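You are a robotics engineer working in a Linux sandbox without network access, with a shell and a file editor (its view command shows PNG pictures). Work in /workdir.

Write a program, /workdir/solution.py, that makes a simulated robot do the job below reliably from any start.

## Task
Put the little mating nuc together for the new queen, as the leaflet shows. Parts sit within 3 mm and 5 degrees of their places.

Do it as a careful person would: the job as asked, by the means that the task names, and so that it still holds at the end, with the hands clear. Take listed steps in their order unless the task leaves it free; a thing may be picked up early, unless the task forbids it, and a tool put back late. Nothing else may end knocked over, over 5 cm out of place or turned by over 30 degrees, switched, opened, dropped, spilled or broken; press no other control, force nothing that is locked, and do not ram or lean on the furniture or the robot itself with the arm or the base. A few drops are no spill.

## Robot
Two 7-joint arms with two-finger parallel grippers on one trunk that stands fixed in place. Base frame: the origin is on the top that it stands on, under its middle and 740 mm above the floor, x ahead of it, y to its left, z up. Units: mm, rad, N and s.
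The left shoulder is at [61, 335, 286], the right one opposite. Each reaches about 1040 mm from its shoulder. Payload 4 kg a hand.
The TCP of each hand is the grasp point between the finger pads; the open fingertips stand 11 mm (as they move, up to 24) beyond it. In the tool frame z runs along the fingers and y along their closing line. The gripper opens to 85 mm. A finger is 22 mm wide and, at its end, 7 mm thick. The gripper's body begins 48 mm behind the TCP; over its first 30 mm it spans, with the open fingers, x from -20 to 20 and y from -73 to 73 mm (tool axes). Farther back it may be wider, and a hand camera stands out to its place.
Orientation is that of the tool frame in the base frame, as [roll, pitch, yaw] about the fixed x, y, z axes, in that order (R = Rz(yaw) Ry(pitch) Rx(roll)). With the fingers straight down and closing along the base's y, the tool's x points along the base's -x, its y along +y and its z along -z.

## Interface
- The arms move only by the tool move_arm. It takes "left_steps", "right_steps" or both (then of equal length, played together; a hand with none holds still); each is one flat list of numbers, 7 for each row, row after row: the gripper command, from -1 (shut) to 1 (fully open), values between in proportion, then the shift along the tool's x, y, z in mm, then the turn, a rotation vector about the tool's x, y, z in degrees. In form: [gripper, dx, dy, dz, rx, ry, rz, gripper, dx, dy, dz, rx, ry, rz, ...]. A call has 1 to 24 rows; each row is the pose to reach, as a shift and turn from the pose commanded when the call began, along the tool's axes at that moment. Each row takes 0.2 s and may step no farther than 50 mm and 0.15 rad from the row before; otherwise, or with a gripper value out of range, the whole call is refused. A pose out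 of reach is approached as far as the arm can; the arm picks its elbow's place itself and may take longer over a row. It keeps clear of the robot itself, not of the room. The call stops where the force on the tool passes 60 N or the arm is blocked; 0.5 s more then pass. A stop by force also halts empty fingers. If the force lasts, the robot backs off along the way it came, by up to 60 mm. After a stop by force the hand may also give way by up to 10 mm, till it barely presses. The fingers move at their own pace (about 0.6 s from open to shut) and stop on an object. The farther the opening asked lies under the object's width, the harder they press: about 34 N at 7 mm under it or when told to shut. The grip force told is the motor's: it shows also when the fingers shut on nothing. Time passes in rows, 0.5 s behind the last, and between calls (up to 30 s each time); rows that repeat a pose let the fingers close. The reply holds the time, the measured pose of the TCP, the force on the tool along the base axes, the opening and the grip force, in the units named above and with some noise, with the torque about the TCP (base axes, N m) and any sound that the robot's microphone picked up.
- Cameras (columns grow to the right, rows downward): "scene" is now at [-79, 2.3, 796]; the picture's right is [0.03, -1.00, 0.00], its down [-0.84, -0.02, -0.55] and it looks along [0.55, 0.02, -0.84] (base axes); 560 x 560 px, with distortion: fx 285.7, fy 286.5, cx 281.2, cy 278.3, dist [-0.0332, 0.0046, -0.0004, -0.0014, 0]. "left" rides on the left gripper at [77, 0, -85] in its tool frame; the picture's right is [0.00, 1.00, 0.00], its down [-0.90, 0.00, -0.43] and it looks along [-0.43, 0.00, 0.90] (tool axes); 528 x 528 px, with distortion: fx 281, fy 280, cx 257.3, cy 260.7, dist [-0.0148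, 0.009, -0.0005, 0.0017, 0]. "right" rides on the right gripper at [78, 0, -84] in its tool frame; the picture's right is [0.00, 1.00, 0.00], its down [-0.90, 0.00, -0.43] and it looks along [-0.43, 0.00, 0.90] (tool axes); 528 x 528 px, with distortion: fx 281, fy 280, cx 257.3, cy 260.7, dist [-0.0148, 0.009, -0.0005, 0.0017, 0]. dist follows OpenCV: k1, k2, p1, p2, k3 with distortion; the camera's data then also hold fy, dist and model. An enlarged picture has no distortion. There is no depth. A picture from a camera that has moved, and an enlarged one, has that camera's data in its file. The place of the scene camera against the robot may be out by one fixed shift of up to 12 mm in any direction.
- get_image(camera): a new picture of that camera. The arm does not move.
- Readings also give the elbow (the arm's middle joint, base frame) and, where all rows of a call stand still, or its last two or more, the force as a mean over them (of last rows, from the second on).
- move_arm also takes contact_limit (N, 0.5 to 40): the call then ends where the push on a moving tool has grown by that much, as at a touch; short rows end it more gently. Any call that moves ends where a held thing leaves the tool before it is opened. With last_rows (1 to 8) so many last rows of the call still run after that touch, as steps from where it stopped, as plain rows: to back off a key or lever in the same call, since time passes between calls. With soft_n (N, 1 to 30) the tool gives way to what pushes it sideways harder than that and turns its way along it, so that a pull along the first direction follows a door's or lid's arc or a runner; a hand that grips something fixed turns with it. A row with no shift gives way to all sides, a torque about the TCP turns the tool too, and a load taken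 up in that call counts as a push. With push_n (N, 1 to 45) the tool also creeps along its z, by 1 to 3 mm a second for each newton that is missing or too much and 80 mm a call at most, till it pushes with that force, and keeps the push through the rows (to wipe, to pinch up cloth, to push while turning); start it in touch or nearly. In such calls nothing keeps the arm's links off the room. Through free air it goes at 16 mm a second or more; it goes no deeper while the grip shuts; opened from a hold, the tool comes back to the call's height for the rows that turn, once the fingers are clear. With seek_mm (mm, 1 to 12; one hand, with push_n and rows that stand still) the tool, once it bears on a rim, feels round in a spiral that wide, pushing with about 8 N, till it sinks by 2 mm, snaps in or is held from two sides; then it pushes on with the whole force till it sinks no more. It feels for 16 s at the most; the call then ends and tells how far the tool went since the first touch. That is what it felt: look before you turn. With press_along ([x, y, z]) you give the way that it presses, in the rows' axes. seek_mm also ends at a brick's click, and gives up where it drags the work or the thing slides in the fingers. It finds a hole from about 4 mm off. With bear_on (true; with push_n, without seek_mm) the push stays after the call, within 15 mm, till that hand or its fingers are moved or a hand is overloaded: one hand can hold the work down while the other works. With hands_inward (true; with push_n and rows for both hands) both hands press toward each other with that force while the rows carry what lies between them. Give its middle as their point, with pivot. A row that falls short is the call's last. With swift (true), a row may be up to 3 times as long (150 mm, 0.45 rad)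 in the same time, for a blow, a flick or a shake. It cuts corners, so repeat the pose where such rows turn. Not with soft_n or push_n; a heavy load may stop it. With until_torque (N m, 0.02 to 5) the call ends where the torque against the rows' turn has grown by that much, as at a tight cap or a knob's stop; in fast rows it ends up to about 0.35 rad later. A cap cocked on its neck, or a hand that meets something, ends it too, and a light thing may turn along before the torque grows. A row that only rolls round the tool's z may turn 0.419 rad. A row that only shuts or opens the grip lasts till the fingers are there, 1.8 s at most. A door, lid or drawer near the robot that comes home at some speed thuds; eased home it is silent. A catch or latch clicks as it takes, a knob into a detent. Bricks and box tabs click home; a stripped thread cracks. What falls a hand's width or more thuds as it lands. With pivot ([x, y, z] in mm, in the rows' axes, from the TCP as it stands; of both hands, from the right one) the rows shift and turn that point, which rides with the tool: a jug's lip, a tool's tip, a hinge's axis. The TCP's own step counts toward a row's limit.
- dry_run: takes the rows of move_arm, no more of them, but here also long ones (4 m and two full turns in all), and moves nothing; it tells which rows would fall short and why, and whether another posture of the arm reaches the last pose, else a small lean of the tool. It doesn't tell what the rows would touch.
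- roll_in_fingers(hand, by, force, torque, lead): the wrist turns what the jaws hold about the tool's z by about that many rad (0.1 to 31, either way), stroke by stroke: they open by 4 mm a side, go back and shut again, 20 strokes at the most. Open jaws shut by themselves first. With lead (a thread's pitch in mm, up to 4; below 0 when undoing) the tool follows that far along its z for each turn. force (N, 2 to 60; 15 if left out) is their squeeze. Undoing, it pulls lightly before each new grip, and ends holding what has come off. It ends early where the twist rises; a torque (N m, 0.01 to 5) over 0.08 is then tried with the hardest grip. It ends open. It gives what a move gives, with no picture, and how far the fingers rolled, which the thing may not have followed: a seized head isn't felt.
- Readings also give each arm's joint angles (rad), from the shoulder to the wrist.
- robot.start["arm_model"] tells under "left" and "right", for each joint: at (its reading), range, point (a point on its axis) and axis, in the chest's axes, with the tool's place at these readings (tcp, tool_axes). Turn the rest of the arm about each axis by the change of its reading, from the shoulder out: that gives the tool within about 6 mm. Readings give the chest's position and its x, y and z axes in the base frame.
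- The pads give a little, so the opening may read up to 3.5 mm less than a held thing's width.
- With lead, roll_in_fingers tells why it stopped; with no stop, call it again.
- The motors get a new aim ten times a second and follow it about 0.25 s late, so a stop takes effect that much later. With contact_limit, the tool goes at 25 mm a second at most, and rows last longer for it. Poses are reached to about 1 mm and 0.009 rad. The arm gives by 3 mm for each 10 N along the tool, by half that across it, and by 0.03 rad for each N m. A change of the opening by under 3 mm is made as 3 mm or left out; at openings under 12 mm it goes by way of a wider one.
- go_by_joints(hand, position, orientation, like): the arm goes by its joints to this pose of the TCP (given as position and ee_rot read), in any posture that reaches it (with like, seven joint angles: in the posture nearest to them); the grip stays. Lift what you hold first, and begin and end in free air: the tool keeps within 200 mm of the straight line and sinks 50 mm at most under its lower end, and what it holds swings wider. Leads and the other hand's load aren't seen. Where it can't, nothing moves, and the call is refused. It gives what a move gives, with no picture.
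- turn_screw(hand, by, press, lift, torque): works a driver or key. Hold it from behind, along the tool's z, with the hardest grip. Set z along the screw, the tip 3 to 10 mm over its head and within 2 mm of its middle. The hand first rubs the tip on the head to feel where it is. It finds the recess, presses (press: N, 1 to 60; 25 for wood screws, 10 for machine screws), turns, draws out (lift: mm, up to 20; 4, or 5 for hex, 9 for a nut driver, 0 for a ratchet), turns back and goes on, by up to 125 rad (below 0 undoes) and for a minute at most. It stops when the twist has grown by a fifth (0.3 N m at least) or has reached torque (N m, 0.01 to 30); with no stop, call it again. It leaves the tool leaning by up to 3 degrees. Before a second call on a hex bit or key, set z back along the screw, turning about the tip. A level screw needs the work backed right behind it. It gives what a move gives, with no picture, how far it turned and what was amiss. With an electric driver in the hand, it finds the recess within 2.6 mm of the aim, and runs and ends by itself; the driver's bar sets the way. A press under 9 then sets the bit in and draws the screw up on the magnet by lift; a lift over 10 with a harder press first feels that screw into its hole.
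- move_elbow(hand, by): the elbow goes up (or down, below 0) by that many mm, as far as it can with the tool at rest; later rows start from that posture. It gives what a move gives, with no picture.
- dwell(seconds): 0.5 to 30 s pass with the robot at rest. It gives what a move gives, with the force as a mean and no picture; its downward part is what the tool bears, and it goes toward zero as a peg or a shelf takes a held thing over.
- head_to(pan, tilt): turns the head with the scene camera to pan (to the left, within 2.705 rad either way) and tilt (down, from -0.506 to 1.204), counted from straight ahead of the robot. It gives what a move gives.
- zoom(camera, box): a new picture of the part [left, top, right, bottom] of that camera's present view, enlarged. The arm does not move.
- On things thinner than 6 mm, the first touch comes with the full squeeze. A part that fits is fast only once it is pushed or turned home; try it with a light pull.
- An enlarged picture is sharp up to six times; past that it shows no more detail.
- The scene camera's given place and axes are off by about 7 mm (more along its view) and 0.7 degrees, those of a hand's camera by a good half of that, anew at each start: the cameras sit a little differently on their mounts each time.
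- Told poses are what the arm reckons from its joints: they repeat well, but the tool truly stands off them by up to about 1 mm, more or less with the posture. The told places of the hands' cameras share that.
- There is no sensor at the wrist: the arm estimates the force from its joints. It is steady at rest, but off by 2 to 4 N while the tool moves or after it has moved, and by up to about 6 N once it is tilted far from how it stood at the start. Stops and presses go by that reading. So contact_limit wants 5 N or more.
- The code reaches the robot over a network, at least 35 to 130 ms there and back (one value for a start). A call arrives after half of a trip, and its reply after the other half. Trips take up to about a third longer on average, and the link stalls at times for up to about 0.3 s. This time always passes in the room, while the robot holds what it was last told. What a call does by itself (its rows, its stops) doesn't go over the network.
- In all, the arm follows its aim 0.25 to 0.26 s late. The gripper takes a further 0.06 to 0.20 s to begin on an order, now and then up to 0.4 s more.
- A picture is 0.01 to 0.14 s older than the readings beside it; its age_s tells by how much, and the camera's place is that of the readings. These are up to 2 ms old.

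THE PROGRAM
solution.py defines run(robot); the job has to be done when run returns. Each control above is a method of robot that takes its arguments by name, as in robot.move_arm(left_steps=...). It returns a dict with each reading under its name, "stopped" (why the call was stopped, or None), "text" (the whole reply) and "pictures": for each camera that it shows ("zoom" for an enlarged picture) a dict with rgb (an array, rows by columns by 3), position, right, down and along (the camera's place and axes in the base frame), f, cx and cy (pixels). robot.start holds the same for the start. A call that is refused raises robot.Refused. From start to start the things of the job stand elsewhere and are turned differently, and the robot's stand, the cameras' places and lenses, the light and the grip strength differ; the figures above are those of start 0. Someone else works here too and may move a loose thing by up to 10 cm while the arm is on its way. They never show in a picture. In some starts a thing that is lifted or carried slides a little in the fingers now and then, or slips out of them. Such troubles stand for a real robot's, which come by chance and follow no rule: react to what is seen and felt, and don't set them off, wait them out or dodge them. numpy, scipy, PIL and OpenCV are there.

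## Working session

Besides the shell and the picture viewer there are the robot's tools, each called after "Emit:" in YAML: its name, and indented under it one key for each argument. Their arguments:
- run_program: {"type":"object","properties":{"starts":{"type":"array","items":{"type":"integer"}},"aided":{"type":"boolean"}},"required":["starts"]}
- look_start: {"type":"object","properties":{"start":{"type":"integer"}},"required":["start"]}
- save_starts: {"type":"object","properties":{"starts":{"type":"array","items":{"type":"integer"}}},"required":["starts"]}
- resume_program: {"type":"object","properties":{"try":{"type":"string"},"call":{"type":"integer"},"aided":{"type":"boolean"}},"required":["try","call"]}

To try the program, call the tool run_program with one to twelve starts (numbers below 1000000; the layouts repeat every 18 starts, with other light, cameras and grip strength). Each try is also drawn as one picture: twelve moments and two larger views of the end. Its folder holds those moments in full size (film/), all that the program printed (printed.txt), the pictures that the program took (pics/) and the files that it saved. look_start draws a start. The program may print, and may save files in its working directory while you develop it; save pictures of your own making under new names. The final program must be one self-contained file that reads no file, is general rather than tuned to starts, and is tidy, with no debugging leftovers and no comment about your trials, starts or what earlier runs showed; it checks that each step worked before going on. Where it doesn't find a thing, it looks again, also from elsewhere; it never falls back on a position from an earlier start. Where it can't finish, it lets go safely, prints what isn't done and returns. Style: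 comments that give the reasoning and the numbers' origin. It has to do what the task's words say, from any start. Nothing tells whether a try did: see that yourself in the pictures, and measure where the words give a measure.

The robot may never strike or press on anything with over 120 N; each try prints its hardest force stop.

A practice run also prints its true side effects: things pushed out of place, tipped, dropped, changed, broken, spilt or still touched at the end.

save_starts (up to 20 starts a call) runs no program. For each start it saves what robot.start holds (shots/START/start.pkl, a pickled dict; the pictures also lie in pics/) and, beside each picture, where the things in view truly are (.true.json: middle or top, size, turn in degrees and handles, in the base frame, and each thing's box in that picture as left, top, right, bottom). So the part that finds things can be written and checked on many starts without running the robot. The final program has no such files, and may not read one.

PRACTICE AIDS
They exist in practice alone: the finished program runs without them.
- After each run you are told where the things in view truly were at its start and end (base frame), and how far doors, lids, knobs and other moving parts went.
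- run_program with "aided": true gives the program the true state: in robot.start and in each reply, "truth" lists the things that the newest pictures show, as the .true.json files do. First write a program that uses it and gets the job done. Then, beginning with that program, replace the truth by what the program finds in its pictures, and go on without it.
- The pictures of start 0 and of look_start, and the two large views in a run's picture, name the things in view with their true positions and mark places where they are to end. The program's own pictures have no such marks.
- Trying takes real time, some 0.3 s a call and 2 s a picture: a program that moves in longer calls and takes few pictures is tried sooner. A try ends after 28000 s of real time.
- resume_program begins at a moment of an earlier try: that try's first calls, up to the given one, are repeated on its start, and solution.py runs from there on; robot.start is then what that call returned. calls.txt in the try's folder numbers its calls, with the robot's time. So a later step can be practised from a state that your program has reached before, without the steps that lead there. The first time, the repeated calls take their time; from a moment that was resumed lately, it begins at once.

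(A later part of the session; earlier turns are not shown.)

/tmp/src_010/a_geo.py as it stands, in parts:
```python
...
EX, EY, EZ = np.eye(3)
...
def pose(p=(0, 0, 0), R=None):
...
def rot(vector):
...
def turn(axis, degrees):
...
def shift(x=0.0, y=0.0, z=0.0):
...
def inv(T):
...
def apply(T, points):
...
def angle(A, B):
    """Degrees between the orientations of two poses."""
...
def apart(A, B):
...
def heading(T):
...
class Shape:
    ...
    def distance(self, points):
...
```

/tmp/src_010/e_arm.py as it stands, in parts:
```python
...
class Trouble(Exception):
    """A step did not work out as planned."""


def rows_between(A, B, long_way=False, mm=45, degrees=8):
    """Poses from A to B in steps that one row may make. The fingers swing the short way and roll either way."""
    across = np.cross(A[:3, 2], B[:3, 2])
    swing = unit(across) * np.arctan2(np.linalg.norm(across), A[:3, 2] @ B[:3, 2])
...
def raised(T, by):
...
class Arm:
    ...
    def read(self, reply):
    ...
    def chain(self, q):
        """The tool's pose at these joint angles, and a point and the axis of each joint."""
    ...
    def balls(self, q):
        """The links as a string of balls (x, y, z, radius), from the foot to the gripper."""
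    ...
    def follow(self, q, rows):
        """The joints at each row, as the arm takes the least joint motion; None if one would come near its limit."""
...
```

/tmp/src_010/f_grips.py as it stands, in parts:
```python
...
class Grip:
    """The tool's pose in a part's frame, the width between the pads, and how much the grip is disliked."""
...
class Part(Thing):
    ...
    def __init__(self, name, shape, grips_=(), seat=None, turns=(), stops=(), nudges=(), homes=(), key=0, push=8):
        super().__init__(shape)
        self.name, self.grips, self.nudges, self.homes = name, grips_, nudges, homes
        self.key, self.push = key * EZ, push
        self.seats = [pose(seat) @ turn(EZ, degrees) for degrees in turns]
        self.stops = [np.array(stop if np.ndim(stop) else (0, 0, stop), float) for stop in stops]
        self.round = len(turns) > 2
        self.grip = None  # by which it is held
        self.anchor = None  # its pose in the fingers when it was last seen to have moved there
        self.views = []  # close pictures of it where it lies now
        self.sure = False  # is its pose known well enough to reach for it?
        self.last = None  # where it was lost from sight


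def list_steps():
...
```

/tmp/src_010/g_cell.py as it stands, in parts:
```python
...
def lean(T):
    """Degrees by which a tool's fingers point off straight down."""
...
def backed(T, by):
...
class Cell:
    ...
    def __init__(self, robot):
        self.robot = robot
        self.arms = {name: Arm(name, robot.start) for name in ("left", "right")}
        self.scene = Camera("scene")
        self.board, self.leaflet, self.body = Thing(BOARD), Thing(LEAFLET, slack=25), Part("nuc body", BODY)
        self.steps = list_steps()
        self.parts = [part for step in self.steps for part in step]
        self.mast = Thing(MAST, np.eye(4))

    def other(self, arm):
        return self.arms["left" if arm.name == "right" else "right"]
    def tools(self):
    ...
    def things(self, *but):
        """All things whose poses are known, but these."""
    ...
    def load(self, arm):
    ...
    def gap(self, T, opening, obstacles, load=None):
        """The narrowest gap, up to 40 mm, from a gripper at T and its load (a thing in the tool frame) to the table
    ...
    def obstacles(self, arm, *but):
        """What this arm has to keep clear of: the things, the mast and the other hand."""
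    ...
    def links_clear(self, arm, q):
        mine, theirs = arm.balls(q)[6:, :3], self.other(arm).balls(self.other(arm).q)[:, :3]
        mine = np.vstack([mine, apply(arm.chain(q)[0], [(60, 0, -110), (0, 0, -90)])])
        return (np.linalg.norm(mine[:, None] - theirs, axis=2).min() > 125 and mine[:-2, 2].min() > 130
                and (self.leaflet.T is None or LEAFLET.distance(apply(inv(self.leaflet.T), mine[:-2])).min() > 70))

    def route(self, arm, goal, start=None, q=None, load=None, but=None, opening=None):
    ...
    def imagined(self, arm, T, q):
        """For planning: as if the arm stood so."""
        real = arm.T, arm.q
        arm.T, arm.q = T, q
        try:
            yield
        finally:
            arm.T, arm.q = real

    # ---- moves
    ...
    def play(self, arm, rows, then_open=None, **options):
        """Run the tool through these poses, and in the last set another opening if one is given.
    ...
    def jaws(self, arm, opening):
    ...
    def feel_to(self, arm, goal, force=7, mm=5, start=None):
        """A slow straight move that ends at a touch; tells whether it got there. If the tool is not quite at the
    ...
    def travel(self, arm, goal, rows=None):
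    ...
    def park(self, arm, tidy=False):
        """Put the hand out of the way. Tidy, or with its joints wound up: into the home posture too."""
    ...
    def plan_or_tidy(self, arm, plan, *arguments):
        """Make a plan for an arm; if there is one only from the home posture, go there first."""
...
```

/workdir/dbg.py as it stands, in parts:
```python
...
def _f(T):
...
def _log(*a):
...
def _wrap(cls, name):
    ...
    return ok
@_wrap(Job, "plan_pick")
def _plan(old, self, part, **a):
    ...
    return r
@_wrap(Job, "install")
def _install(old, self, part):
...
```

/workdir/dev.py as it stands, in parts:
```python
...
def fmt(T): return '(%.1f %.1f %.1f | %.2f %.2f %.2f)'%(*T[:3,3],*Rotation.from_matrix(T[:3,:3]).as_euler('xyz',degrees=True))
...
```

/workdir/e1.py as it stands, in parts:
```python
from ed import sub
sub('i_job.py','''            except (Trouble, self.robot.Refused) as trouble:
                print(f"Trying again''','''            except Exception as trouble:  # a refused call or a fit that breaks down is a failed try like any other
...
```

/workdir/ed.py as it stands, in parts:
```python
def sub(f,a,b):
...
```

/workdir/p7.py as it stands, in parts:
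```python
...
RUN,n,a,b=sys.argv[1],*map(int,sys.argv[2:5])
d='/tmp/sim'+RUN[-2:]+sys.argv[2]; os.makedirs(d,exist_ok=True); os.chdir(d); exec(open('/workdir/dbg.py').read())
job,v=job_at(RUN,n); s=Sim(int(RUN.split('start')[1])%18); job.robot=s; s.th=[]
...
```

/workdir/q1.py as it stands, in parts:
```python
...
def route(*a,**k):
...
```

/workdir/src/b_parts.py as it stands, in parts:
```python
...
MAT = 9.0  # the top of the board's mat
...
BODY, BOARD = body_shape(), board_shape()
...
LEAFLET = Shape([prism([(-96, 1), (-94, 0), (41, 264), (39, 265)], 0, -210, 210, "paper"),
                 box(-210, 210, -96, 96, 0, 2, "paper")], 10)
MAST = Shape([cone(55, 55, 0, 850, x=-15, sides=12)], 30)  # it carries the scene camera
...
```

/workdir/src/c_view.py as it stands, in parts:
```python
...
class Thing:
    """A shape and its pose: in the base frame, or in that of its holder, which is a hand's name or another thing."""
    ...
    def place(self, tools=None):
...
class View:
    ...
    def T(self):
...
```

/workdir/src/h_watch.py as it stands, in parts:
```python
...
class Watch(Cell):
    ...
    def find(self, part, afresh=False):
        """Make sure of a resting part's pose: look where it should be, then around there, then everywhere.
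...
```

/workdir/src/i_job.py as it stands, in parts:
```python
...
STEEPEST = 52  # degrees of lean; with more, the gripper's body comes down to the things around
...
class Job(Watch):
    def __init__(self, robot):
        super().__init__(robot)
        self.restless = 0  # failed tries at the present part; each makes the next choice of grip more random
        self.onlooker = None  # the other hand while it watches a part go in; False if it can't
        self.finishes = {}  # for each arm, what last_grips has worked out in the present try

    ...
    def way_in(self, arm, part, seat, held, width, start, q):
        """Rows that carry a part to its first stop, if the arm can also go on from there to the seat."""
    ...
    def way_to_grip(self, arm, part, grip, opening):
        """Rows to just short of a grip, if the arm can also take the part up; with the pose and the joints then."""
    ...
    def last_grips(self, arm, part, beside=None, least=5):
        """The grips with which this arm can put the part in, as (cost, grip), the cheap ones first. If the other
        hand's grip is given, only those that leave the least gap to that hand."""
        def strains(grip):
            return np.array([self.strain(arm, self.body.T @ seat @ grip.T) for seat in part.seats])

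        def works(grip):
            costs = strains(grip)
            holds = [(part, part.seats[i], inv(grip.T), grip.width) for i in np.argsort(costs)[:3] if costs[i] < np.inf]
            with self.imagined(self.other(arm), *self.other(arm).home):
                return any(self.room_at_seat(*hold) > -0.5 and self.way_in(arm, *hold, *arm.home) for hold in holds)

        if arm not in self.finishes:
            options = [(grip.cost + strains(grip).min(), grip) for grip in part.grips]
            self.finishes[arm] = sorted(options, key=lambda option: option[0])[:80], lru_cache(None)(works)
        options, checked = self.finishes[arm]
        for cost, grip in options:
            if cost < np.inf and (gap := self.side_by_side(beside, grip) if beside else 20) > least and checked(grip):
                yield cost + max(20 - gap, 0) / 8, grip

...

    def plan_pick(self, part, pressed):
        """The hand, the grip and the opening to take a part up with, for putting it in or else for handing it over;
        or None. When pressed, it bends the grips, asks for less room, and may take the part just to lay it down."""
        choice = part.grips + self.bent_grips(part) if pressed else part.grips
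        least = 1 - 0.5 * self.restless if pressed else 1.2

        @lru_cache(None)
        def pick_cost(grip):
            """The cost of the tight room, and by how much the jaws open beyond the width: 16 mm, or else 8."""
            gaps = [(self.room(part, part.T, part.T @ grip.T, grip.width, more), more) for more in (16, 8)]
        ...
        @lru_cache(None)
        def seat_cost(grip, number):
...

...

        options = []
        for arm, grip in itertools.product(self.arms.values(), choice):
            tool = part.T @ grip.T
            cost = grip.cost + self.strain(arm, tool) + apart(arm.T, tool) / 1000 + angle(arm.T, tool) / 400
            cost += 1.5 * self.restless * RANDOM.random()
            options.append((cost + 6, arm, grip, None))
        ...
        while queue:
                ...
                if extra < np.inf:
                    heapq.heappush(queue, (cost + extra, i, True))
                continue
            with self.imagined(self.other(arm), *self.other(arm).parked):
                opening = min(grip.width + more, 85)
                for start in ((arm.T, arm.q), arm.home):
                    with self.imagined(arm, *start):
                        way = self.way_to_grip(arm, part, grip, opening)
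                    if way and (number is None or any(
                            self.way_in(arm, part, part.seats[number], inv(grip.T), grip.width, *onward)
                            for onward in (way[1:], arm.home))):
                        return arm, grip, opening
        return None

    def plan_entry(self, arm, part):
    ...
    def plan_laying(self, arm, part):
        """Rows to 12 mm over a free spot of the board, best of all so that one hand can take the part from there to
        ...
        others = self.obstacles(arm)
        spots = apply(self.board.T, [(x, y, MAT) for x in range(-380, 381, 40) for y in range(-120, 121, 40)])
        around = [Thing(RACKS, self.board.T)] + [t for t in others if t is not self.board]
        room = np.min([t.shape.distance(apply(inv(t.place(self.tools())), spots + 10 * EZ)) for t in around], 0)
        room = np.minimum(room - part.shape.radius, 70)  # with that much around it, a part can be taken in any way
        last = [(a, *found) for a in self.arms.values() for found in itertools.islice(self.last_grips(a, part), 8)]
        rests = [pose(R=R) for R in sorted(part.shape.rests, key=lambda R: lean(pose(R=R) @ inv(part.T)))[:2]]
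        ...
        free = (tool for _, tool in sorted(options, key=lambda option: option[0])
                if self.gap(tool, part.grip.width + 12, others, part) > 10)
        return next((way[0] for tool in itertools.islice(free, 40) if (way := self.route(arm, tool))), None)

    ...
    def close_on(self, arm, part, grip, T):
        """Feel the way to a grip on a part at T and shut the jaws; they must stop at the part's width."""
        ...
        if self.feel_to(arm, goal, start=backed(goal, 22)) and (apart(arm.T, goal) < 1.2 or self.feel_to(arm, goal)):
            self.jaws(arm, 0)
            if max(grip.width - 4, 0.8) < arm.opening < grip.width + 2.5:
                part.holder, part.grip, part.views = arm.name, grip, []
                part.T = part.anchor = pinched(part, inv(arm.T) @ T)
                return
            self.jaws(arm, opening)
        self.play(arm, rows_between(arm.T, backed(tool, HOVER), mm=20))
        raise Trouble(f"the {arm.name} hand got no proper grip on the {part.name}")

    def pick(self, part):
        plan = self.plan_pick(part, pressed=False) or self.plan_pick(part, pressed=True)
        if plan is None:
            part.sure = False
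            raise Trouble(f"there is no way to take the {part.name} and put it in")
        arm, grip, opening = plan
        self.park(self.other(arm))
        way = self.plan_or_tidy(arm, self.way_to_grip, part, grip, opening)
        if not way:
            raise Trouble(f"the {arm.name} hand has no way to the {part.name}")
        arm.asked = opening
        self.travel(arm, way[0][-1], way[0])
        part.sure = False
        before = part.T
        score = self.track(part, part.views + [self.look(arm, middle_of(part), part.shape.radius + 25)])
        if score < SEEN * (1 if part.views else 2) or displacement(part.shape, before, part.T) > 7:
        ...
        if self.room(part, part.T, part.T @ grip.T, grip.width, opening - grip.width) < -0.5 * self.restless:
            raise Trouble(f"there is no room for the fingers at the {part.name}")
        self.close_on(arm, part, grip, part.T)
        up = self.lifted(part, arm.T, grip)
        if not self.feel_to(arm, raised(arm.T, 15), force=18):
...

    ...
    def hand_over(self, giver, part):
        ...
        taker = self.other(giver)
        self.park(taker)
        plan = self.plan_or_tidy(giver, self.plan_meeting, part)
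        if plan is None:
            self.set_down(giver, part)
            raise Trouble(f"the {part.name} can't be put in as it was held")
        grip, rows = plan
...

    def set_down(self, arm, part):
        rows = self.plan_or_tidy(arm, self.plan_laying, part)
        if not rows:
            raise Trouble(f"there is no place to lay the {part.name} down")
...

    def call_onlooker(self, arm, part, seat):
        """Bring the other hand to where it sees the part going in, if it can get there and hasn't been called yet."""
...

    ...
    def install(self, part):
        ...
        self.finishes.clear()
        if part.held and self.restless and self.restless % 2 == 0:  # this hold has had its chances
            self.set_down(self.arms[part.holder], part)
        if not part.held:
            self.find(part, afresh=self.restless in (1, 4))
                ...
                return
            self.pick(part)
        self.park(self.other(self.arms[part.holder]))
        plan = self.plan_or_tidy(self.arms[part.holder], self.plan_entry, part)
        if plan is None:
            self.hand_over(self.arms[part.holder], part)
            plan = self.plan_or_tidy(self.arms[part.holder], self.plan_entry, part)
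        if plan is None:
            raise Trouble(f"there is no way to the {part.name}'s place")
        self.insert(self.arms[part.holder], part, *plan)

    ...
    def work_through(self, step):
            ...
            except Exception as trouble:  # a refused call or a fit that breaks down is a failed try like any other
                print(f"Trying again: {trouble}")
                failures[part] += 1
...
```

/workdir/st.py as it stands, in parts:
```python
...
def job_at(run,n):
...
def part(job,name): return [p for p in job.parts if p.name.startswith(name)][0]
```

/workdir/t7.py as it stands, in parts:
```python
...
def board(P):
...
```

```bash
cd /workdir; sed -n '218,223p;286,292p' runs/010_start43/calls.txt | cut -c1-420; ls runs/010_start43 | grep -v '^[vs][0-9]'
```

```text
218 407.3 s move_arm
219 407.4 s zoom
220 410.1 s move_arm
221 410.3 s zoom
222 424.9 s move_arm
223 432.7 s go_by_joints
286 554.2 s zoom
287 556.6 s move_arm
288 556.7 s zoom
289 571.8 s move_arm
290 577.5 s go_by_joints
291 591.7 s go_by_joints
292 601.3 s go_by_joints
calls.txt
film
film.png
leaflet.png
log.txt
moves.pk
pics
printed.txt
solution.py
survey.pk
```

```bash
cd /workdir; export OMP_NUM_THREADS=1 OPENBLAS_NUM_THREADS=1; cat > q9.py <<'E'
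from st import *
job,v=job_at('010_start43',80); p=part(job,'vent'); arm=job.arms['right']; o=job.arms['left']
g=Grip(pose((2.0,13.1,46.8),Rotation.from_euler('xyz',(-172,70,90),degrees=True).as_matrix()),48,4)
g=min(p.grips,key=lambda h:apart(h.T,g.T)+angle(h.T,g.T)); print(fmt(g.T), fmt(p.T@g.T))
print(fmt(arm.home[0]),arm.home[1]); print(arm.range.T)
o.T,o.q=o.home
arm.T,arm.q=arm.home
w=job.way_to_grip(arm,p,g,64); print(w and (len(w[0]),w[2]))
hover=backed(p.T@g.T,55)
for long in (False,True):
    rows=rows_between(arm.T,hover,long); q=arm.q; out=[]
    for r in rows:
        c=arm.follow(q,[r])
        if c is None: out.append('X'); break
        q=c[0]; out.append(q)
    print(long,len(rows),len(out),out[-2],out[-1])
E
python q9.py; grep -n "go_by" runs/010_start43/log.txt | head -3; grep -n "^#29[0-9]\|^#30[0-3]" runs/010_start43/log.txt | cut -c1-200
```

```text
(2.0 13.1 46.8 | -172.00 70.00 90.00) (564.5 17.3 45.2 | -172.87 -20.79 80.27)
(440.0 -420.0 350.0 | 180.00 0.00 11.46) [-0.13  0.19  0.13  1.51 -0.02  1.44  0.46]
[[-3.05 -2.2  -3.05  0.03 -3.05 -2.04 -3.05]
 [ 3.05  2.2   3.05  2.53  3.05  2.04  3.05]]
(14, array([ 0.25,  0.89, -0.31,  1.33, -0.17,  0.84,  1.09]))
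False 12 12 [ 0.18  0.79 -0.3   1.41 -0.17  0.89  1.04] [ 0.21  0.87 -0.33  1.34 -0.15  0.86  1.11]
True 37 25 [ 0.54  0.57  0.51  1.58 -0.57  1.14 -2.91] X
437:#291 t604 r travel<go_and_see<find n=4 (383.2 -300.4 274.9|179.7 6.6 0.2) err [-0.  -1.7 -0.2] 0.39 F [ 0.7  0.5 -1.4] o85.2  
438:#292 view 106 right find
439:#293 t607 r travel<go_and_see<find n=8 (620.5 -372.2 260.3|-179.9 21.4 -59.6) err [-0.2  1.8  0.2] 0.39 F [ 0.9  1.5 -0.5] o85.2  
440:#294 view 107 right find
441:#295 t610 r travel<go_and_see<find n=10 (357.8 -25.7 277.0|179.9 6.7 -90.4) err [1.  1.  1.9] 0.46 F [0.9 1.  0.4] o85.2 [ 0.9  0.3  0.2  1.7 -0.2  1.2 -2.2] 
442:#296 view 108 right find
443:#297 t615 r travel<park<free_arm_for<find n=10 (440.9 -420.7 349.2|179.9 0.3 -90.4) err [ 0.9 -0.7 -0.8] 0.31 F [ 0.5  0.4 -0.4] o85.2 [ 0.2  0.2  0.5  1.5 -0.1  1.5 -1.2] 
444:#298 t617 l travel<go_and_see<find n=4 (341.7 324.0 274.3|-179.7 6.5 120.0) err [0.3 0.8 0.2] 0.32 F [-0.1 -0.1  1.3] o85.2  
445:#299 view 109 left find
446:#300 t621 l travel<go_and_see<find n=8 (587.4 323.7 275.5|179.9 6.2 60.0) err [-0.8 -0.3  1.4] 0.35 F [ 0.3 -1.7  1. ] o85.2  
447:#301 view 110 left find
448:#302 t622 l travel<park<find n=5 (440.0 420.1 350.3|-179.9 0.1 59.9) err [0.  0.1 0.3] 0.19 F [-0.6 -0.8  1.3] o85.2  
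449:#303 view 111 scene find
```

```bash
cd /workdir; export OMP_NUM_THREADS=1 OPENBLAS_NUM_THREADS=1; cat >> q9.py <<'E'
rng=np.random.default_rng(0); ok=[]
for k in range(20):
    T=arm.home[0]@pose(rng.normal(0,1,3),rot(rng.normal(0,.005,3))); q=arm.follow(arm.home[1]+rng.normal(0,.08,7),[T,T,T])[-1]
    arm.T,arm.q=T,q
    w=job.way_to_grip(arm,p,g,64); r=job.route(arm,hover,opening=64); ok.append((bool(w),bool(r)))
print(ok)
print('gap hover',job.gap(hover,64,job.obstacles(arm)),'start',job.gap(arm.T,64,job.obstacles(arm)))
for t in job.things(): print(getattr(t,'name','-'),fmt(t.place(job.tools())))
E
python q9.py | tail -18
```

```text
(14, array([ 0.25,  0.89, -0.31,  1.33, -0.17,  0.84,  1.09]))
False 12 12 [ 0.18  0.79 -0.3   1.41 -0.17  0.89  1.04] [ 0.21  0.87 -0.33  1.34 -0.15  0.86  1.11]
True 37 25 [ 0.54  0.57  0.51  1.58 -0.57  1.14 -2.91] X
[(True, True), (False, False), (False, False), (False, False), (True, True), (False, False), (True, True), (True, True), (True, True), (True, True), (True, True), (False, False), (False, False), (False, False), (True, True), (True, True), (True, True), (True, True), (False, False), (False, False)]
gap hover 19.575210571289062 start 40
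- (465.6 0.4 -0.3 | 0.24 0.01 90.12)
- (162.6 -47.5 2.2 | 0.03 0.00 87.82)
nuc body (415.3 -0.0 9.1 | -0.26 0.06 89.95)
queen excluder (415.3 26.1 21.1 | -0.26 0.06 89.95)
feeder (415.3 63.1 21.0 | 0.26 -0.06 -90.05)
comb frame (415.2 -72.0 28.2 | -0.26 0.06 89.95)
comb frame (415.2 -36.0 28.1 | 0.26 -0.06 -90.05)
comb frame (415.3 -0.0 28.1 | -0.26 0.06 89.95)
vent slide (570.9 63.9 32.7 | 90.79 -0.81 -10.04)
crown board (552.8 276.2 19.1 | 0.21 0.26 90.02)
cork (585.2 118.9 21.1 | 0.97 -0.11 90.14)
cell plug (530.5 99.1 7.9 | 2.11 -1.40 23.01)
roof (386.7 275.7 9.0 | -0.18 -0.11 -89.89)
```

```bash
cd /workdir; export OMP_NUM_THREADS=1 OPENBLAS_NUM_THREADS=1; cat >> q9.py <<'E'
rng=np.random.default_rng(0)
for k in range(2):
    T=arm.home[0]@pose(rng.normal(0,1,3),rot(rng.normal(0,.005,3))); q=arm.follow(arm.home[1]+rng.normal(0,.08,7),[T,T,T])[-1]
arm.T,arm.q=T,q
print(q)
lc=job.links_clear
def lc2(arm,q):
    mine, theirs = arm.balls(q)[6:, :3], o.balls(o.q)[:, :3]
    mine = np.vstack([mine, apply(arm.chain(q)[0], [(60, 0, -110), (0, 0, -90)])])
    r=lc(arm,q)
    if not r: print('links',q,np.linalg.norm(mine[:, None] - theirs, axis=2).min(), mine[:-2, 2].min(), LEAFLET.distance(apply(inv(job.leaflet.T), mine[:-2])).min())
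    return r
job.links_clear=lc2
f=arm.follow
def f2(q,rows):
    r=f(q,rows); print('follow',len(rows),r is not None); return r
arm.follow=f2
print(bool(job.route(arm,hover,opening=64)))
E
python q9.py | tail -14
```

```text
cork (585.2 118.9 21.1 | 0.97 -0.11 90.14)
cell plug (530.5 99.1 7.9 | 2.11 -1.40 23.01)
roof (386.7 275.7 9.0 | -0.18 -0.11 -89.89)
[-0.05  0.18  0.23  1.52 -0.04  1.45  0.47]
follow 14 True
links [ 0.25  0.86 -0.24  1.35 -0.25  0.87  1.17] 511.4473574258761 227.98735728813563 68.36145
follow 40 False
follow 15 True
links [ 0.26  0.86 -0.23  1.35 -0.26  0.88  1.18] 511.44884358590093 227.98628811612542 68.056305
follow 41 False
follow 17 True
links [ 0.27  0.85 -0.21  1.35 -0.28  0.88  1.19] 511.4482384067676 227.9867611805832 67.628784
follow 44 False
False
```

```bash
cd /workdir; for r in runs/010_*; do echo "== $r $(grep -h drops $r/printed.txt)"; grep -h "FAILED\|Not done\|capped" $r/printed.txt | tr '\n' ' '; echo; grep -h "Trying again" $r/printed.txt | sed 's/Trying again: //' | sort | uniq -c | sort -rn | head -6 | tr -s ' ' | tr '\n' ';'; echo; done | cut -c1-420
```

```text
== runs/010_start19 drops {'queen excluder': 3, 'cork': 5, 'feeder': 2}
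FAILED ['queen excluder'] FAILED ['cork'] Not done: queen excluder, cork 
 6 there is no way to take the queen excluder and put it in; 4 the cork does not go in; 2 there is no place to lay the cork down; 1 the queen excluder has left the fingers; 1 the feeder has left the fingers; 1 the cork has left the fingers;
== runs/010_start27 drops {'crown board': 5, 'cork': 2, 'queen excluder': 3}
FAILED ['queen excluder'] FAILED ['comb frame'] capped 
 10 the comb frame is not where it was; 4 there is no way to take the crown board and put it in; 4 there is no place to lay the queen excluder down; 2 the right hand got no proper grip on the queen excluder; 1 there is no room for the fingers at the feeder; 1 there is no room for the fingers at the comb frame;
== runs/010_start28 drops {'comb frame': 4, 'roof': 3, 'entrance slide': 3}
FAILED ['comb frame'] Not done: comb frame 
 6 the comb frame is nowhere to be seen; 1 the roof has left the fingers; 1 the entrance slide has left the fingers; 1 the comb frame has left the fingers;
== runs/010_start30 drops {'queen excluder': 4, 'cell plug': 4, 'feeder': 5}
FAILED ['crown board'] capped 
 4 there is no way to take the crown board and put it in; 3 the cell plug does not go in; 2 the left hand got no proper grip on the cork; 2 the crown board does not go in; 1 the queen excluder has left the fingers; 1 the left hand got no proper grip on the crown board;
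== runs/010_start33 drops {'roof': 4, 'vent slide': 3, 'entrance slide': 5}
FAILED ['entrance slide'] Not done: entrance slide 
 6 the entrance slide is nowhere to be seen; 1 the vent slide has left the fingers; 1 the roof has left the fingers; 1 the queen excluder has left the fingers; 1 the entrance slide has left the fingers;
== runs/010_start35 drops {'queen excluder': 3, 'entrance slide': 3, 'comb frame': 3}

 1 the queen excluder has left the fingers; 1 the entrance slide has left the fingers; 1 the comb frame has left the fingers; 1 the cell plug may not sit right;
== runs/010_start36 drops {'crown board': 4, 'feeder': 4, 'cork': 3}
FAILED ['cork'] Not done: cork 
 6 the cork is nowhere to be seen; 1 the feeder has left the fingers; 1 the crown board has left the fingers; 1 the cork has left the fingers;
== runs/010_start38 drops {'comb frame': 4, 'roof': 2, 'crown board': 3}
FAILED ['crown board'] capped 
 4 the crown board does not go in; 3 the cork does not go in; 2 there is no place to lay the crown board down; 1 the crown board has left the fingers; 1 the comb frame has left the fingers;
== runs/010_start40 drops {'entrance slide': 2, 'feeder': 2, 'queen excluder': 5}
FAILED ['queen excluder'] FAILED ['entrance slide'] Not done: queen excluder, entrance slide 
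 6 the entrance slide is nowhere to be seen; 3 there is no way to take the queen excluder and put it in; 3 the right hand got no proper grip on the queen excluder; 1 the queen excluder has left the fingers; 1 the left hand got no proper grip on the feeder; 1 the feeder has left the fingers;
== runs/010_start41 drops {'vent slide': 5, 'entrance slide': 5, 'roof': 5}

 1 the vent slide has left the fingers; 1 the roof has left the fingers; 1 the entrance slide has left the fingers;
== runs/010_start43 drops {'entrance slide': 4, 'vent slide': 3, 'crown board': 3}
FAILED ['vent slide'] Not done: vent slide 
 6 the right hand has no way to the vent slide; 1 the vent slide has left the fingers; 1 the left hand got no proper grip on the roof; 1 the entrance slide has left the fingers; 1 the crown board has left the fingers; 1 the comb frame has left the fingers;
```

```bash
cd /workdir; grep -H "DROP" runs/010_*/log.txt | sed 's/runs.010_start//; s/.log.txt://' | cut -c1-110; echo; for r in runs/009_* ; do grep -H -B2 "has left the fingers" $r/log.txt | grep " t[0-9]" | sed 's/runs.009_start//; s/.log.txt//' | cut -c1-150; done
```

```text
19   DROP queen excluder (-380.1 -60.2 126.9|0.2 1.5 -0.3)
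19   DROP feeder (-333.4 123.2 90.7|0.3 -0.3 -103.0)
19   DROP cork (70.9 -36.8 133.6|0.1 0.2 0.2)
27   DROP queen excluder (-348.9 -126.0 126.1|0.0 2.1 -0.0)
27   DROP crown board (234.5 -116.4 129.8|0.3 0.4 0.1)
27   DROP cork (117.2 -169.8 125.9|1.0 -0.1 -0.2)
28   DROP comb frame (-175.2 -125.5 126.6|-1.0 -0.3 -0.1)
28   DROP entrance slide (-153.4 -43.9 126.6|70.2 0.1 -93.8)
28   DROP roof (275.8 28.2 126.9|0.0 0.2 179.7)
30   DROP queen excluder (-116.7 312.2 126.0|-0.1 -2.1 88.9)
30   DROP feeder (47.9 242.7 126.5|-0.3 0.1 -121.9)
30   DROP cell plug (-145.4 -102.5 125.5|-1.2 0.5 -127.3)
33   DROP vent slide (3.7 144.4 127.1|0.9 0.1 -167.6)
33   DROP entrance slide (42.9 210.0 137.1|67.8 20.8 91.3)
33   DROP roof (-240.1 -107.3 126.8|-0.2 0.3 -167.3)
35   DROP queen excluder (308.4 222.6 125.1|-0.2 2.0 -166.4)
35   DROP comb frame (137.3 182.8 124.6|-0.6 -0.1 -166.5)
35   DROP entrance slide (84.3 204.5 158.5|97.5 -11.2 -150.3)
36   DROP feeder (-280.1 36.3 126.1|0.3 -0.5 23.8)
36   DROP crown board (258.9 -113.1 126.9|0.2 0.1 0.0)
36   DROP cork (117.8 -170.0 127.1|-0.1 -0.3 -0.3)
38   DROP comb frame (-217.1 -125.9 125.3|-0.1 -0.0 -10.8)
38   DROP crown board (213.5 -196.7 126.6|0.3 0.4 -10.9)
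40   DROP queen excluder (-265.8 -96.0 126.3|0.4 1.6 -0.2)
40   DROP feeder (-341.7 13.7 91.6|0.0 -0.2 -125.9)
40   DROP entrance slide (-215.3 -185.0 98.9|79.2 -1.0 -33.0)
41   DROP vent slide (-16.6 -93.9 147.3|83.5 2.5 -17.2)
41   DROP entrance slide (-361.1 -214.0 140.7|76.2 -4.4 72.9)
41   DROP roof (234.7 23.6 128.8|-0.2 -0.1 179.9)
43   DROP vent slide (48.9 -135.1 144.2|89.9 -50.2 -108.4)
43   DROP entrance slide (-79.9 -135.7 125.0|1.3 -0.1 0.1)
43   DROP crown board (274.3 -137.9 126.2|0.2 0.1 0.0)

22-#97 t186 r travel<insert n=8 (387.2 29.1 232.5|-180.0 -0.4 -44.3) err [ 0.3  1.2 -0.3] 0.32 F [0.8 0.4 0.1] o0.0  STOP exc
31-#219 t351 l travel<set_down<hand_over n=18 (124.9 -133.0 166.3|160.7 11.8 56.3) err [  0.8  -0.2 120.2] 0.46 F [-1.7  1.   0.4] o0.0 [ 1.9  0.4  0.
32-#124 t204 r travel<insert n=9 (539.8 -124.0 230.6|180.0 -0.7 1.3) err [ 128.  -170.9   -2.7] 12.84 F [-1.1 -0.7 -2.1] o0.0 [ 0.3  0.6 -0.1  1.3  0.
32-#333 t477 l travel<insert n=11 (377.9 378.8 195.3|179.8 0.2 91.4) err [-41.8 296.3 -27.1] 12.86 F [ 1.4 -0.1  0.2] o0.0 [-0.   0.2  0.1  2.1 -0.   
```

```bash
cd /workdir; cat ed.py; grep -n "hull\|corners\|rests" src/a_geo.py | head -20; sed -n 1,288p src/c_view.py | grep -n "def own_edges" -A22
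```

```text
def sub(f,a,b):
    f='/workdir/src/'+f if '/' not in f and '_' in f[1:3] else f
    s=open(f).read(); assert s.count(a)==1,(f,a,s.count(a)); open(f,'w').write(s.replace(a,b))
86:        self.corners = np.vstack([self.low, self.high])
87:        middle = self.corners.mean(0)
151:        self.corners = np.vstack([s.corners for s in solids])
152:        self.low, self.high = self.corners.min(0), self.corners.max(0)
154:        self.radius = np.linalg.norm(self.corners - self.middle, axis=1).max()
225:    def hull(self):
226:        corners = self.corners[ConvexHull(self.corners).vertices]
227:        return corners[np.unique(np.argmax(DIRECTIONS[::4] @ (corners - self.middle).T, 1))]
233:        return np.vstack([self.corners, edge[::max(1, len(edge) // 200)]])
236:    def rests(self):
240:        for plane in np.unique(np.round(ConvexHull(self.corners).equations, 4), axis=0):
242:            foot = self.corners[self.corners @ plane[:3] + plane[3] > -0.1] @ R.T
277:def own_edges(views, thing, others, A, B):
278-    """For two poses of a thing: how many of its edge samples are found in places where the other pose has no edge."""
279-    counts = np.zeros(2)
280-    for view in views:
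281-        pair = [Match(view, Thing(thing.shape, T, thing.holder), [t for t in others if t is not thing], 1.6)
282-                for T in (A, B)]
283-        for i, (mine, theirs) in enumerate((pair, pair[::-1])):
284-            if mine.count and theirs.count:
285-                way = (mine.pixels[:, None] - theirs.pixels) * mine.mm[:, None, None]
286-                shared = (np.linalg.norm(way, axis=2) < thing.shape.gap) & (np.abs(np.sum(way * theirs.across, 2)) < 1.2)
287-                counts[i] += mine.misses(0.8)[1][~shared.any(1)].sum()
288-    return counts
```

```bash
cd /workdir; for r in 010_start19 010_start27 010_start38; do echo == $r; grep -n "no place to lay" runs/$r/log.txt | head -2; n=$(grep -n "no place to lay" runs/$r/log.txt | head -1 | cut -d: -f1); head -$n runs/$r/log.txt | grep " view " | tail -1;  head -$n runs/$r/log.txt | grep "track" | tail -2 | cut -c1-200; done
```

```text
== 010_start19
1197:!!!! Trouble('there is no place to lay the cork down')
1388:!!!! Trouble('there is no place to lay the cork down')
#780 view 354 right inspect<find
   track nuc body 0.35 d1.4 (502.2 36.6 9.1|-0.0 -0.1 44.8) 
   track cork 0.46 d0.1  JOINT slid (-14.5 -0.0 4.2|-0.0 43.8 -0.0) inbody (62.9 -1.5 108.8|-0.2 -0.3 150.0)
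== 010_start27
133:!!!! Trouble('there is no place to lay the queen excluder down')
135:!!!! Trouble('there is no place to lay the queen excluder down')
#93 view 30 right pick
   track queen excluder 0.59 d0.4 (498.3 -301.9 10.5|2.7 -86.3 -4.8)  inbody (-401.5 -84.6 1.0|2.7 -86.3 -94.6)
   track queen excluder 0.52 d0.5   slid (-0.6 -0.2 -0.3|0.0 0.0 0.1) inbody (-401.2 -84.8 86.0|3.9 -86.1 -95.9)
== 010_start38
716:!!!! Trouble('there is no place to lay the crown board down')
876:!!!! Trouble('there is no place to lay the crown board down')
#463 view 180 right inspect<find
   track nuc body 0.42 d1.1 (418.7 96.3 9.0|-0.0 0.0 55.7) 
   track crown board 0.31 d0.2  JOINT slid (0.3 0.0 0.0|-0.0 0.4 -0.3) inbody (-1.4 -0.5 114.1|-0.2 0.0 -0.3)
```

```bash
cd /workdir; export OMP_NUM_THREADS=1 OPENBLAS_NUM_THREADS=1; cp -r src /tmp/src_011pre; cat > e2.py <<'E'
from ed import sub
# hysteresis for plans
sub('g_cell.py','''        self.mast = Thing(MAST, np.eye(4))
''','''        self.mast = Thing(MAST, np.eye(4))
        self.spare = 0  # mm more room for the links in a plan for later, when the real posture will differ a little
''')
sub('g_cell.py','''        return (np.linalg.norm(mine[:, None] - theirs, axis=2).min() > 125 and mine[:-2, 2].min() > 130
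                and (self.leaflet.T is None or LEAFLET.distance(apply(inv(self.leaflet.T), mine[:-2])).min() > 70))
''','''        gaps = [np.linalg.norm(mine[:, None] - theirs, axis=2).min() - 122, mine[:-2, 2].min() - 125]
        if self.leaflet.T is not None:
            gaps.append(LEAFLET.distance(apply(inv(self.leaflet.T), mine[:-2])).min() - 66)
        return min(gaps) > self.spare
''')
sub('g_cell.py','''        real = arm.T, arm.q
        arm.T, arm.q = T, q
        try:
            yield
        finally:
            arm.T, arm.q = real
''','''        real = arm.T, arm.q, self.spare
        arm.T, arm.q, self.spare = T, q, 5
        try:
            yield
        finally:
            arm.T, arm.q, self.spare = real
''')
# plan_pick as a generator
sub('i_job.py','''    def plan_pick(self, part, pressed):
        """The hand, the grip and the opening to take a part up with, for putting it in or else for handing it over;
        or None. When pressed, it bends the grips, asks for less room, and may take the part just to lay it down."""''',
'''    def ways_to_take(self, part, pressed):
        """The hand, the grip and the opening to take a part up with, for putting it in or else for handing it over,
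        the best first. When pressed, it bends the grips, asks for less room, and may take the part to lay it down."""''')
sub('i_job.py','''            with self.imagined(self.other(arm), *self.other(arm).parked):
                opening = min(grip.width + more, 85)
                for start in ((arm.T, arm.q), arm.home):
                    with self.imagined(arm, *start):
                        way = self.way_to_grip(arm, part, grip, opening)
                    if way and (number is None or any(
                            self.way_in(arm, part, part.seats[number], inv(grip.T), grip.width, *onward)
                            for onward in (way[1:], arm.home))):
                        return arm, grip, opening
        return None
''','''            elif feasible(arm, grip, min(grip.width + more, 85), number):
                yield arm, grip, min(grip.width + more, 85)
''')
sub('i_job.py','''                    heapq.heappush(queue, (cost + extra, i, True))
                continue
''','''                    heapq.heappush(queue, (cost + extra, i, True))
''')
sub('i_job.py','''        options = []
        for arm, grip in itertools.product(self.arms.values(), choice):''','''        def feasible(arm, grip, opening, number):
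            with self.imagined(self.other(arm), *self.other(arm).parked):
                for start in ((arm.T, arm.q), arm.home):
                    with self.imagined(arm, *start):
                        way = self.way_to_grip(arm, part, grip, opening)
                    if way and (number is None or any(
                            self.way_in(arm, part, part.seats[number], inv(grip.T), grip.width, *onward)
                            for onward in (way[1:], arm.home))):
                        return True
            return False

        options = []
        for arm, grip in itertools.product(self.arms.values(), choice):''')
sub('i_job.py','''    def pick(self, part):
        plan = self.plan_pick(part, pressed=False) or self.plan_pick(part, pressed=True)
        if plan is None:
            part.sure = False
            raise Trouble(f"there is no way to take the {part.name} and put it in")
        arm, grip, opening = plan
        self.park(self.other(arm))
        way = self.plan_or_tidy(arm, self.way_to_grip, part, grip, opening)
        if not way:
            raise Trouble(f"the {arm.name} hand has no way to the {part.name}")
        arm.asked = opening
        self.travel(arm, way[0][-1], way[0])
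        part.sure = False
        before = part.T
''','''    def reach_for(self, part):
        """Bring a hand to just short of a grip on the part; gives the hand and the grip, or None if there is no way."""
        for pressed in (False, True):
            for arm, grip, opening in itertools.islice(self.ways_to_take(part, pressed), 3):
                self.park(self.other(arm))
                if way := self.plan_or_tidy(arm, self.way_to_grip, part, grip, opening):
                    arm.asked = opening
                    self.travel(arm, way[0][-1], way[0])
                    return arm, grip
        return None

    def pick(self, part):
        part.sure = False
        found = self.reach_for(part)
        if found is None:
            raise Hemmed(f"there is no way to take the {part.name} and put it in")
        (arm, grip), before = found, part.T
        opening = arm.asked
''')
sub('i_job.py','''        self.close_on(arm, part, grip, part.T)
        up =''','''        part.source = part.T
        self.close_on(arm, part, grip, part.T)
        up =''')
sub('i_job.py','''raise Trouble(f"there is no room for the fingers at the {part.name}")''','''raise Hemmed(f"there is no room for the fingers at the {part.name}")''')
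sub('e_arm.py','''    """A step did not work out as planned."""
''','''    """A step did not work out as planned."""


class Hemmed(Trouble):
    """The fingers can't get at a part where it lies."""
''')
sub('f_grips.py','''        self.last = None  # where it was lost from sight
''','''        self.last = None  # where it was lost from sight
        self.source = None  # where it was taken from
''')
# deeper second try
sub('i_job.py','''            self.jaws(arm, 0)
            if max(grip.width - 4, 0.8) < arm.opening < grip.width + 2.5:
''','''            self.jaws(arm, 0)
            if arm.opening < grip.width - 4:  # a shallow grip may have shut just over the part
                self.jaws(arm, opening)
                if not self.feel_to(arm, backed(goal, -4), mm=1.5):
                    self.play(arm, [backed(arm.T, 1)])
                self.jaws(arm, 0)
                T = arm.T @ inv(grip.T)
            if max(grip.width - 4, 0.8) < arm.opening < grip.width + 2.5:
''')
# laying
sub('i_job.py','''        options = []
        for R, i, yaw in itertools.product(rests + tipped, np.argsort(-room)[:50], range(0, 360, 60)):
            T = turn(EZ, yaw) @ R
            corners = apply(T, part.shape.hull)
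''','''        options = [(14, raised(part.source @ inv(part.T), 12))]  # a large part may fit only where it came from
        for R, i, yaw in itertools.product(rests + tipped, np.argsort(-room)[:50], range(0, 360, 45)):
            T = turn(EZ, heading(self.board.T) + yaw) @ R
            corners = apply(T, part.shape.corners)
''')
sub('i_job.py','''if self.gap(tool, part.grip.width + 12, others, part) > 10)''','''if self.gap(tool, part.grip.width + 12, others, part) > 8)''')
E
python e2.py; python - <<'E'
s=open('/workdir/dbg.py').read()
a=s.index('@_wrap(Job, "plan_pick")'); b=s.index('@_wrap(Job, "install")')
s=s[:a]+'''@_wrap(Job, "ways_to_take")
def _plan(old, self, part, pressed):
    t = time.process_time()
    for arm, grip, opening in old(self, part, pressed):
        _log("== plan", part.name, arm.name, "w", grip.width, opening, "cost %.1f" % grip.cost, _f(grip.T), "lean %.0f" % lean(part.T @ grip.T), "%.1fs" % (time.process_time() - t))
        yield arm, grip, opening
    _log("== no plan", "%.1fs" % (time.process_time() - t))
'''+s[b:]
open('/workdir/dbg.py','w').write(s)
E
sed -n 232,247p src/a_geo.py
cat > q10.py <<'E'
from st import *
for run,n,name in (('010_start19',354,'cork'),('010_start27',31,'queen'),('010_start38',180,'crown')):
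    job,v=job_at(run,n); p=part(job,name); print(run,p.holder,fmt(p.place(job.tools())))
    if not p.held: continue
    arm=job.arms[p.holder]; p.source=shift(z=-900)
    t=time.time(); rows=job.plan_laying(arm,p); print(rows and fmt(inv(job.board.T)@rows[-1]@p.T), time.time()-t)
E
python q10.py
```

```text
        edge = self.edges["points"]
        return np.vstack([self.corners, edge[::max(1, len(edge) // 200)]])

    @cached_property
    def rests(self):
        """The turns in which the shape can lie on a flat top."""
        weight = self.skin["points"].mean(0)
        turns = []
        for plane in np.unique(np.round(ConvexHull(self.corners).equations, 4), axis=0):
            R = Rotation.align_vectors([-EZ], [plane[:3]])[0].as_matrix()
            foot = self.corners[self.corners @ plane[:3] + plane[3] > -0.1] @ R.T
            if cv2.pointPolygonTest(cv2.convexHull(foot[:, :2].astype(np.float32)), tuple(R[:2] @ weight), True) > 1:
                turns.append(R)
        return np.array(turns)


010_start19 left (450.0 417.2 319.8 | -43.42 0.10 74.40)
None 7.5882604122161865
010_start27 right (403.2 -289.9 121.0 | -142.48 -89.60 60.22)
(-318.9 -80.0 22.5 | -1.98 -86.57 1.97) 2.643740177154541
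010_start38 left (429.3 403.3 320.1 | 0.06 -0.38 55.63)
None 6.520902156829834
```

```bash
cd /workdir; export OMP_NUM_THREADS=1 OPENBLAS_NUM_THREADS=1; cat > q10.py <<'E'
from st import *
for run,n,name in (('010_start19',354,'cork'),('010_start38',180,'crown')):
    job,v=job_at(run,n); p=part(job,name); print(run,p.holder,fmt(p.T),p.grip.width,len(p.shape.rests))
    arm=job.arms[p.holder]; p.source=shift(z=-900)
    g0=job.gap; L=[]
    def g(T,o,ob,load=None):
        r=g0(T,o,ob,load)
        if sys._getframe(1).f_code.co_name=='<genexpr>' and sys._getframe(2).f_code.co_name!='route' and load is p: L.append((r,lean(T),g0(T,o,ob),T))
        return r
    job.gap=g
    t=time.time(); rows=job.plan_laying(arm,p); print(rows and fmt(inv(job.board.T)@rows[-1]@p.T), time.time()-t)
    L.sort(key=lambda x:-x[0]); print(len(L)); 
    for l in L[:4]: print(np.round(l[:3],1),fmt(inv(job.board.T)@l[3]@p.T))
    for t in job.things(): print(getattr(t,'name','-'),fmt(inv(job.board.T)@t.place(job.tools())))
E
python q10.py
```

```text
010_start19 left (10.0 -0.0 29.7 | 136.18 -0.01 -89.99) 34 50
None 5.929585933685303
117
[12.  14.8 20.8] (-226.6 114.9 30.2 | -57.18 6.40 -48.44)
[12.  14.8 14.8] (-186.6 114.9 30.2 | -57.18 6.40 -48.44)
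[12.  14.8 20.8] (-211.7 121.1 30.2 | -57.16 -6.39 93.44)
[12.  14.8 16.9] (-171.7 121.1 30.2 | -57.16 -6.39 93.44)
- (0.0 0.0 0.0 | 0.00 0.00 0.00)
- (59.2 292.9 2.1 | -0.05 0.01 1.36)
nuc body (30.2 -14.3 9.7 | 0.00 0.13 -0.34)
queen excluder (-300.5 -27.9 28.2 | -179.75 -81.68 81.55)
feeder (93.4 -14.7 21.5 | -0.00 -0.13 179.66)
comb frame (-41.7 -13.9 28.8 | 0.00 0.13 -0.34)
comb frame (-5.7 -14.1 28.7 | -0.00 -0.13 179.66)
comb frame (30.3 -14.3 28.7 | 0.00 0.13 -0.34)
vent slide (77.8 -84.9 17.5 | 0.00 0.13 -0.34)
entrance slide (-18.2 -84.3 17.8 | 0.00 0.13 -0.34)
crown board (30.4 -14.3 108.7 | 0.00 0.13 -0.34)
cork (263.4 291.2 320.2 | -43.33 0.11 29.36)
cell plug (12.4 -14.2 92.2 | 0.07 0.11 29.66)
roof (275.2 78.3 9.5 | 0.07 -0.16 -179.99)
010_start38 left (-19.5 0.1 30.6 | 179.96 0.38 -0.34) 15 6
None 5.151309967041016
66
[11.9  0.4 18.4] (-380.0 102.9 21.1 | 0.02 0.20 90.00)
[11.9  0.4 18.4] (-260.0 102.9 21.1 | 0.02 0.20 90.00)
[11.9  0.4 18.4] (-300.0 102.9 21.1 | 0.02 0.20 90.00)
[11.9  0.4 18.4] (-340.0 102.9 21.1 | 0.02 0.20 90.00)
- (0.0 0.0 0.0 | 0.00 0.00 0.00)
- (-3.4 334.3 0.5 | -0.20 0.04 -2.05)
nuc body (13.8 88.0 9.1 | -0.24 0.09 10.77)
queen excluder (39.4 93.0 21.0 | -0.24 0.09 10.77)
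feeder (75.8 99.9 21.0 | -0.24 0.09 10.77)
comb frame (-57.0 74.7 28.2 | -0.24 0.09 10.77)
comb frame (-21.6 81.4 28.1 | -0.24 0.09 10.77)
comb frame (13.8 88.1 28.1 | -0.24 0.09 10.77)
vent slide (74.1 28.0 17.3 | -0.24 0.09 10.77)
entrance slide (-20.3 10.0 17.4 | -0.24 0.09 10.77)
crown board (238.8 298.0 319.1 | -0.14 -0.32 10.59)
cork (117.7 -120.0 21.4 | 0.20 0.24 -0.01)
cell plug (51.7 -93.8 15.2 | -67.30 -39.30 -22.26)
roof (275.3 78.1 8.2 | 0.26 -0.11 179.94)
```

```bash
cd /workdir; export OMP_NUM_THREADS=1 OPENBLAS_NUM_THREADS=1; python - <<'E'
from ed import sub
sub('i_job.py','''    def set_down(self, arm, part):
''','''    def set_down(self, arm, part):
        self.park(self.other(arm))
''')
sub('i_job.py','''            self.park(taker)
            self.set_down(giver, part)
''','''            self.set_down(giver, part)
''')
E
sed -i 's/    arm=job.arms\[p.holder\]; p.source=shift(z=-900)/    arm=job.arms[p.holder]; p.source=shift(z=-900); o=job.other(arm); o.T,o.q=o.home/; /for t in job.things/d' q10.py; python q10.py
```

```text
010_start19 left (10.0 -0.0 29.7 | 136.18 -0.01 -89.99) 34 50
(53.4 114.9 30.2 | -57.18 6.40 -48.44) 1.7010149955749512
3
[10.7 14.8 10.7] (53.4 114.9 30.2 | -57.18 6.40 -48.44)
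[-1.1 14.8 -1.1] (66.7 125.1 30.2 | -57.22 6.23 131.55)
[-4.  14.8 -4. ] (51.7 121.1 30.2 | -57.25 6.39 -93.45)
010_start38 left (-19.5 0.1 30.6 | 179.96 0.38 -0.34) 15 6
(-397.1 120.0 21.0 | -0.20 0.02 -0.00) 2.031611919403076
1
[11.8  0.4 18.4] (-397.1 120.0 21.0 | -0.20 0.02 -0.00)
```

```bash
cd /workdir; export OMP_NUM_THREADS=1 OPENBLAS_NUM_THREADS=1; python - <<'E'
from ed import sub
sub('i_job.py','''        spots = apply(self.board.T, [(x, y, MAT) for x in range(-380, 381, 40) for y in range(-120, 121, 40)])
''','''        spots = np.array([(x, y, MAT) for x in range(-380, 381, 40) for y in range(-120, 121, 40)])
        spots, inside = apply(self.board.T, spots), (BOARD.high - np.abs(spots))[:, :2].min(1)
''')
sub('i_job.py','''        room = np.minimum(room - part.shape.radius, 70)  # with that much around it, a part can be taken in any way
''','''        room = np.minimum(np.minimum(room, inside) - part.shape.radius, 70)  # with 70 mm, it can be taken in any way
''')
E
python q10.py
```

```text
010_start19 left (10.0 -0.0 29.7 | 136.18 -0.01 -89.99) 34 50
(-134.9 33.3 30.2 | -57.12 6.30 41.56) 1.954585075378418
2
[12.  14.8 17. ] (-134.9 33.3 30.2 | -57.12 6.30 41.56)
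[-4.2 14.8 -4.2] (-141.1 31.7 30.2 | -57.13 6.36 -3.44)
010_start38 left (-19.5 0.1 30.6 | 179.96 0.38 -0.34) 15 6
(-180.0 97.2 20.9 | -0.02 -0.20 -90.00) 2.4655823707580566
3
[11.7  0.4 13.8] (-180.0 97.2 20.9 | -0.02 -0.20 -90.00)
[-2.2  0.4 18.5] (-167.9 92.2 21.0 | 0.13 -0.15 -135.00)
[-3.1  0.4  3.7] (-197.1 80.0 21.0 | -0.20 0.02 -0.00)
```

```bash
cd /workdir; export OMP_NUM_THREADS=1 OPENBLAS_NUM_THREADS=1; python - <<'E'
from ed import sub
sub('i_job.py','''        self.finishes = {}  # for each arm, what last_grips has worked out in the present try''','''        self.finishes = {}  # what last_grips has worked out in the present try''')
sub('i_job.py','''        if arm not in self.finishes:''','''        if (arm, part) not in self.finishes:''')
sub('i_job.py','''            self.finishes[arm] = sorted(options, key=lambda option: option[0])[:80], lru_cache(None)(works)
        options, checked = self.finishes[arm]''','''            self.finishes[arm, part] = sorted(options, key=lambda option: option[0])[:80], lru_cache(None)(works)
        options, checked = self.finishes[arm, part]''')
sub('i_job.py','''    def call_onlooker(self''','''    def make_room(self, part):
        """Lay aside the loose part that is in the way of the most grips on this one, if there is any."""
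        holds = [(part.T @ grip.T, grip.width + 8) for grip in part.grips if lean(part.T @ grip.T) < STEEPEST]
        holds = [hold for hold in holds if self.gap(*hold, [self.board, self.body]) > -2]
        blame = {other: sum(self.gap(*hold, [other]) < min(self.gap(*hold, []), 2) for hold in holds)
                 for other in self.parts if other is not part and other.T is not None and other.holder is None}
        if any(blame.values()):
            other = max(blame, key=blame.get)
            self.find(other)
            self.pick(other)
            self.set_down(self.arms[other.holder], other)

    def call_onlooker(self''')
sub('i_job.py','''        if part.held and self.restless and self.restless % 2 == 0:  # this hold has had its chances
            self.set_down(self.arms[part.holder], part)
''','''        for arm in self.arms.values():  # a hold that has had its chances is given up
            held = self.load(arm)
            if held and (held is not part or (self.restless and self.restless % 2 == 0)):
                self.set_down(arm, held)
''')
sub('i_job.py','''                return
            self.pick(part)
''','''                return
            try:
                self.pick(part)
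            except Hemmed:
                if self.restless:
                    self.make_room(part)
                raise
''')
E
grep -n "view\|no plan\|!!!!" runs/010_start19/log.txt | sed -n 8,30p | cut -c1-100
```

```text
21:#21 view 8 right survey<get_bearings
37:#22 view 9 scene get_bearings
42:#27 view 10 left pick
49:#33 view 11 left pick
54:!!!! Trouble('the queen excluder has left the fingers')
58:#39 view 12 right find
60:#41 view 13 right find
63:#43 view 14 right inspect<find
65:#45 view 15 right inspect<find
68:== no plan 0.1s
69:== no plan 2.0s
70:!!!! Trouble('there is no way to take the queen excluder and put it in')
73:#47 view 16 right find
75:#49 view 17 right find
77:#51 view 18 right find
80:#54 view 19 left find
82:#56 view 20 left find
84:#58 view 21 left find
86:#60 view 22 scene find
89:#62 view 23 right inspect<find
91:#64 view 24 right inspect<find
94:== no plan 0.1s
95:== no plan 2.0s
```

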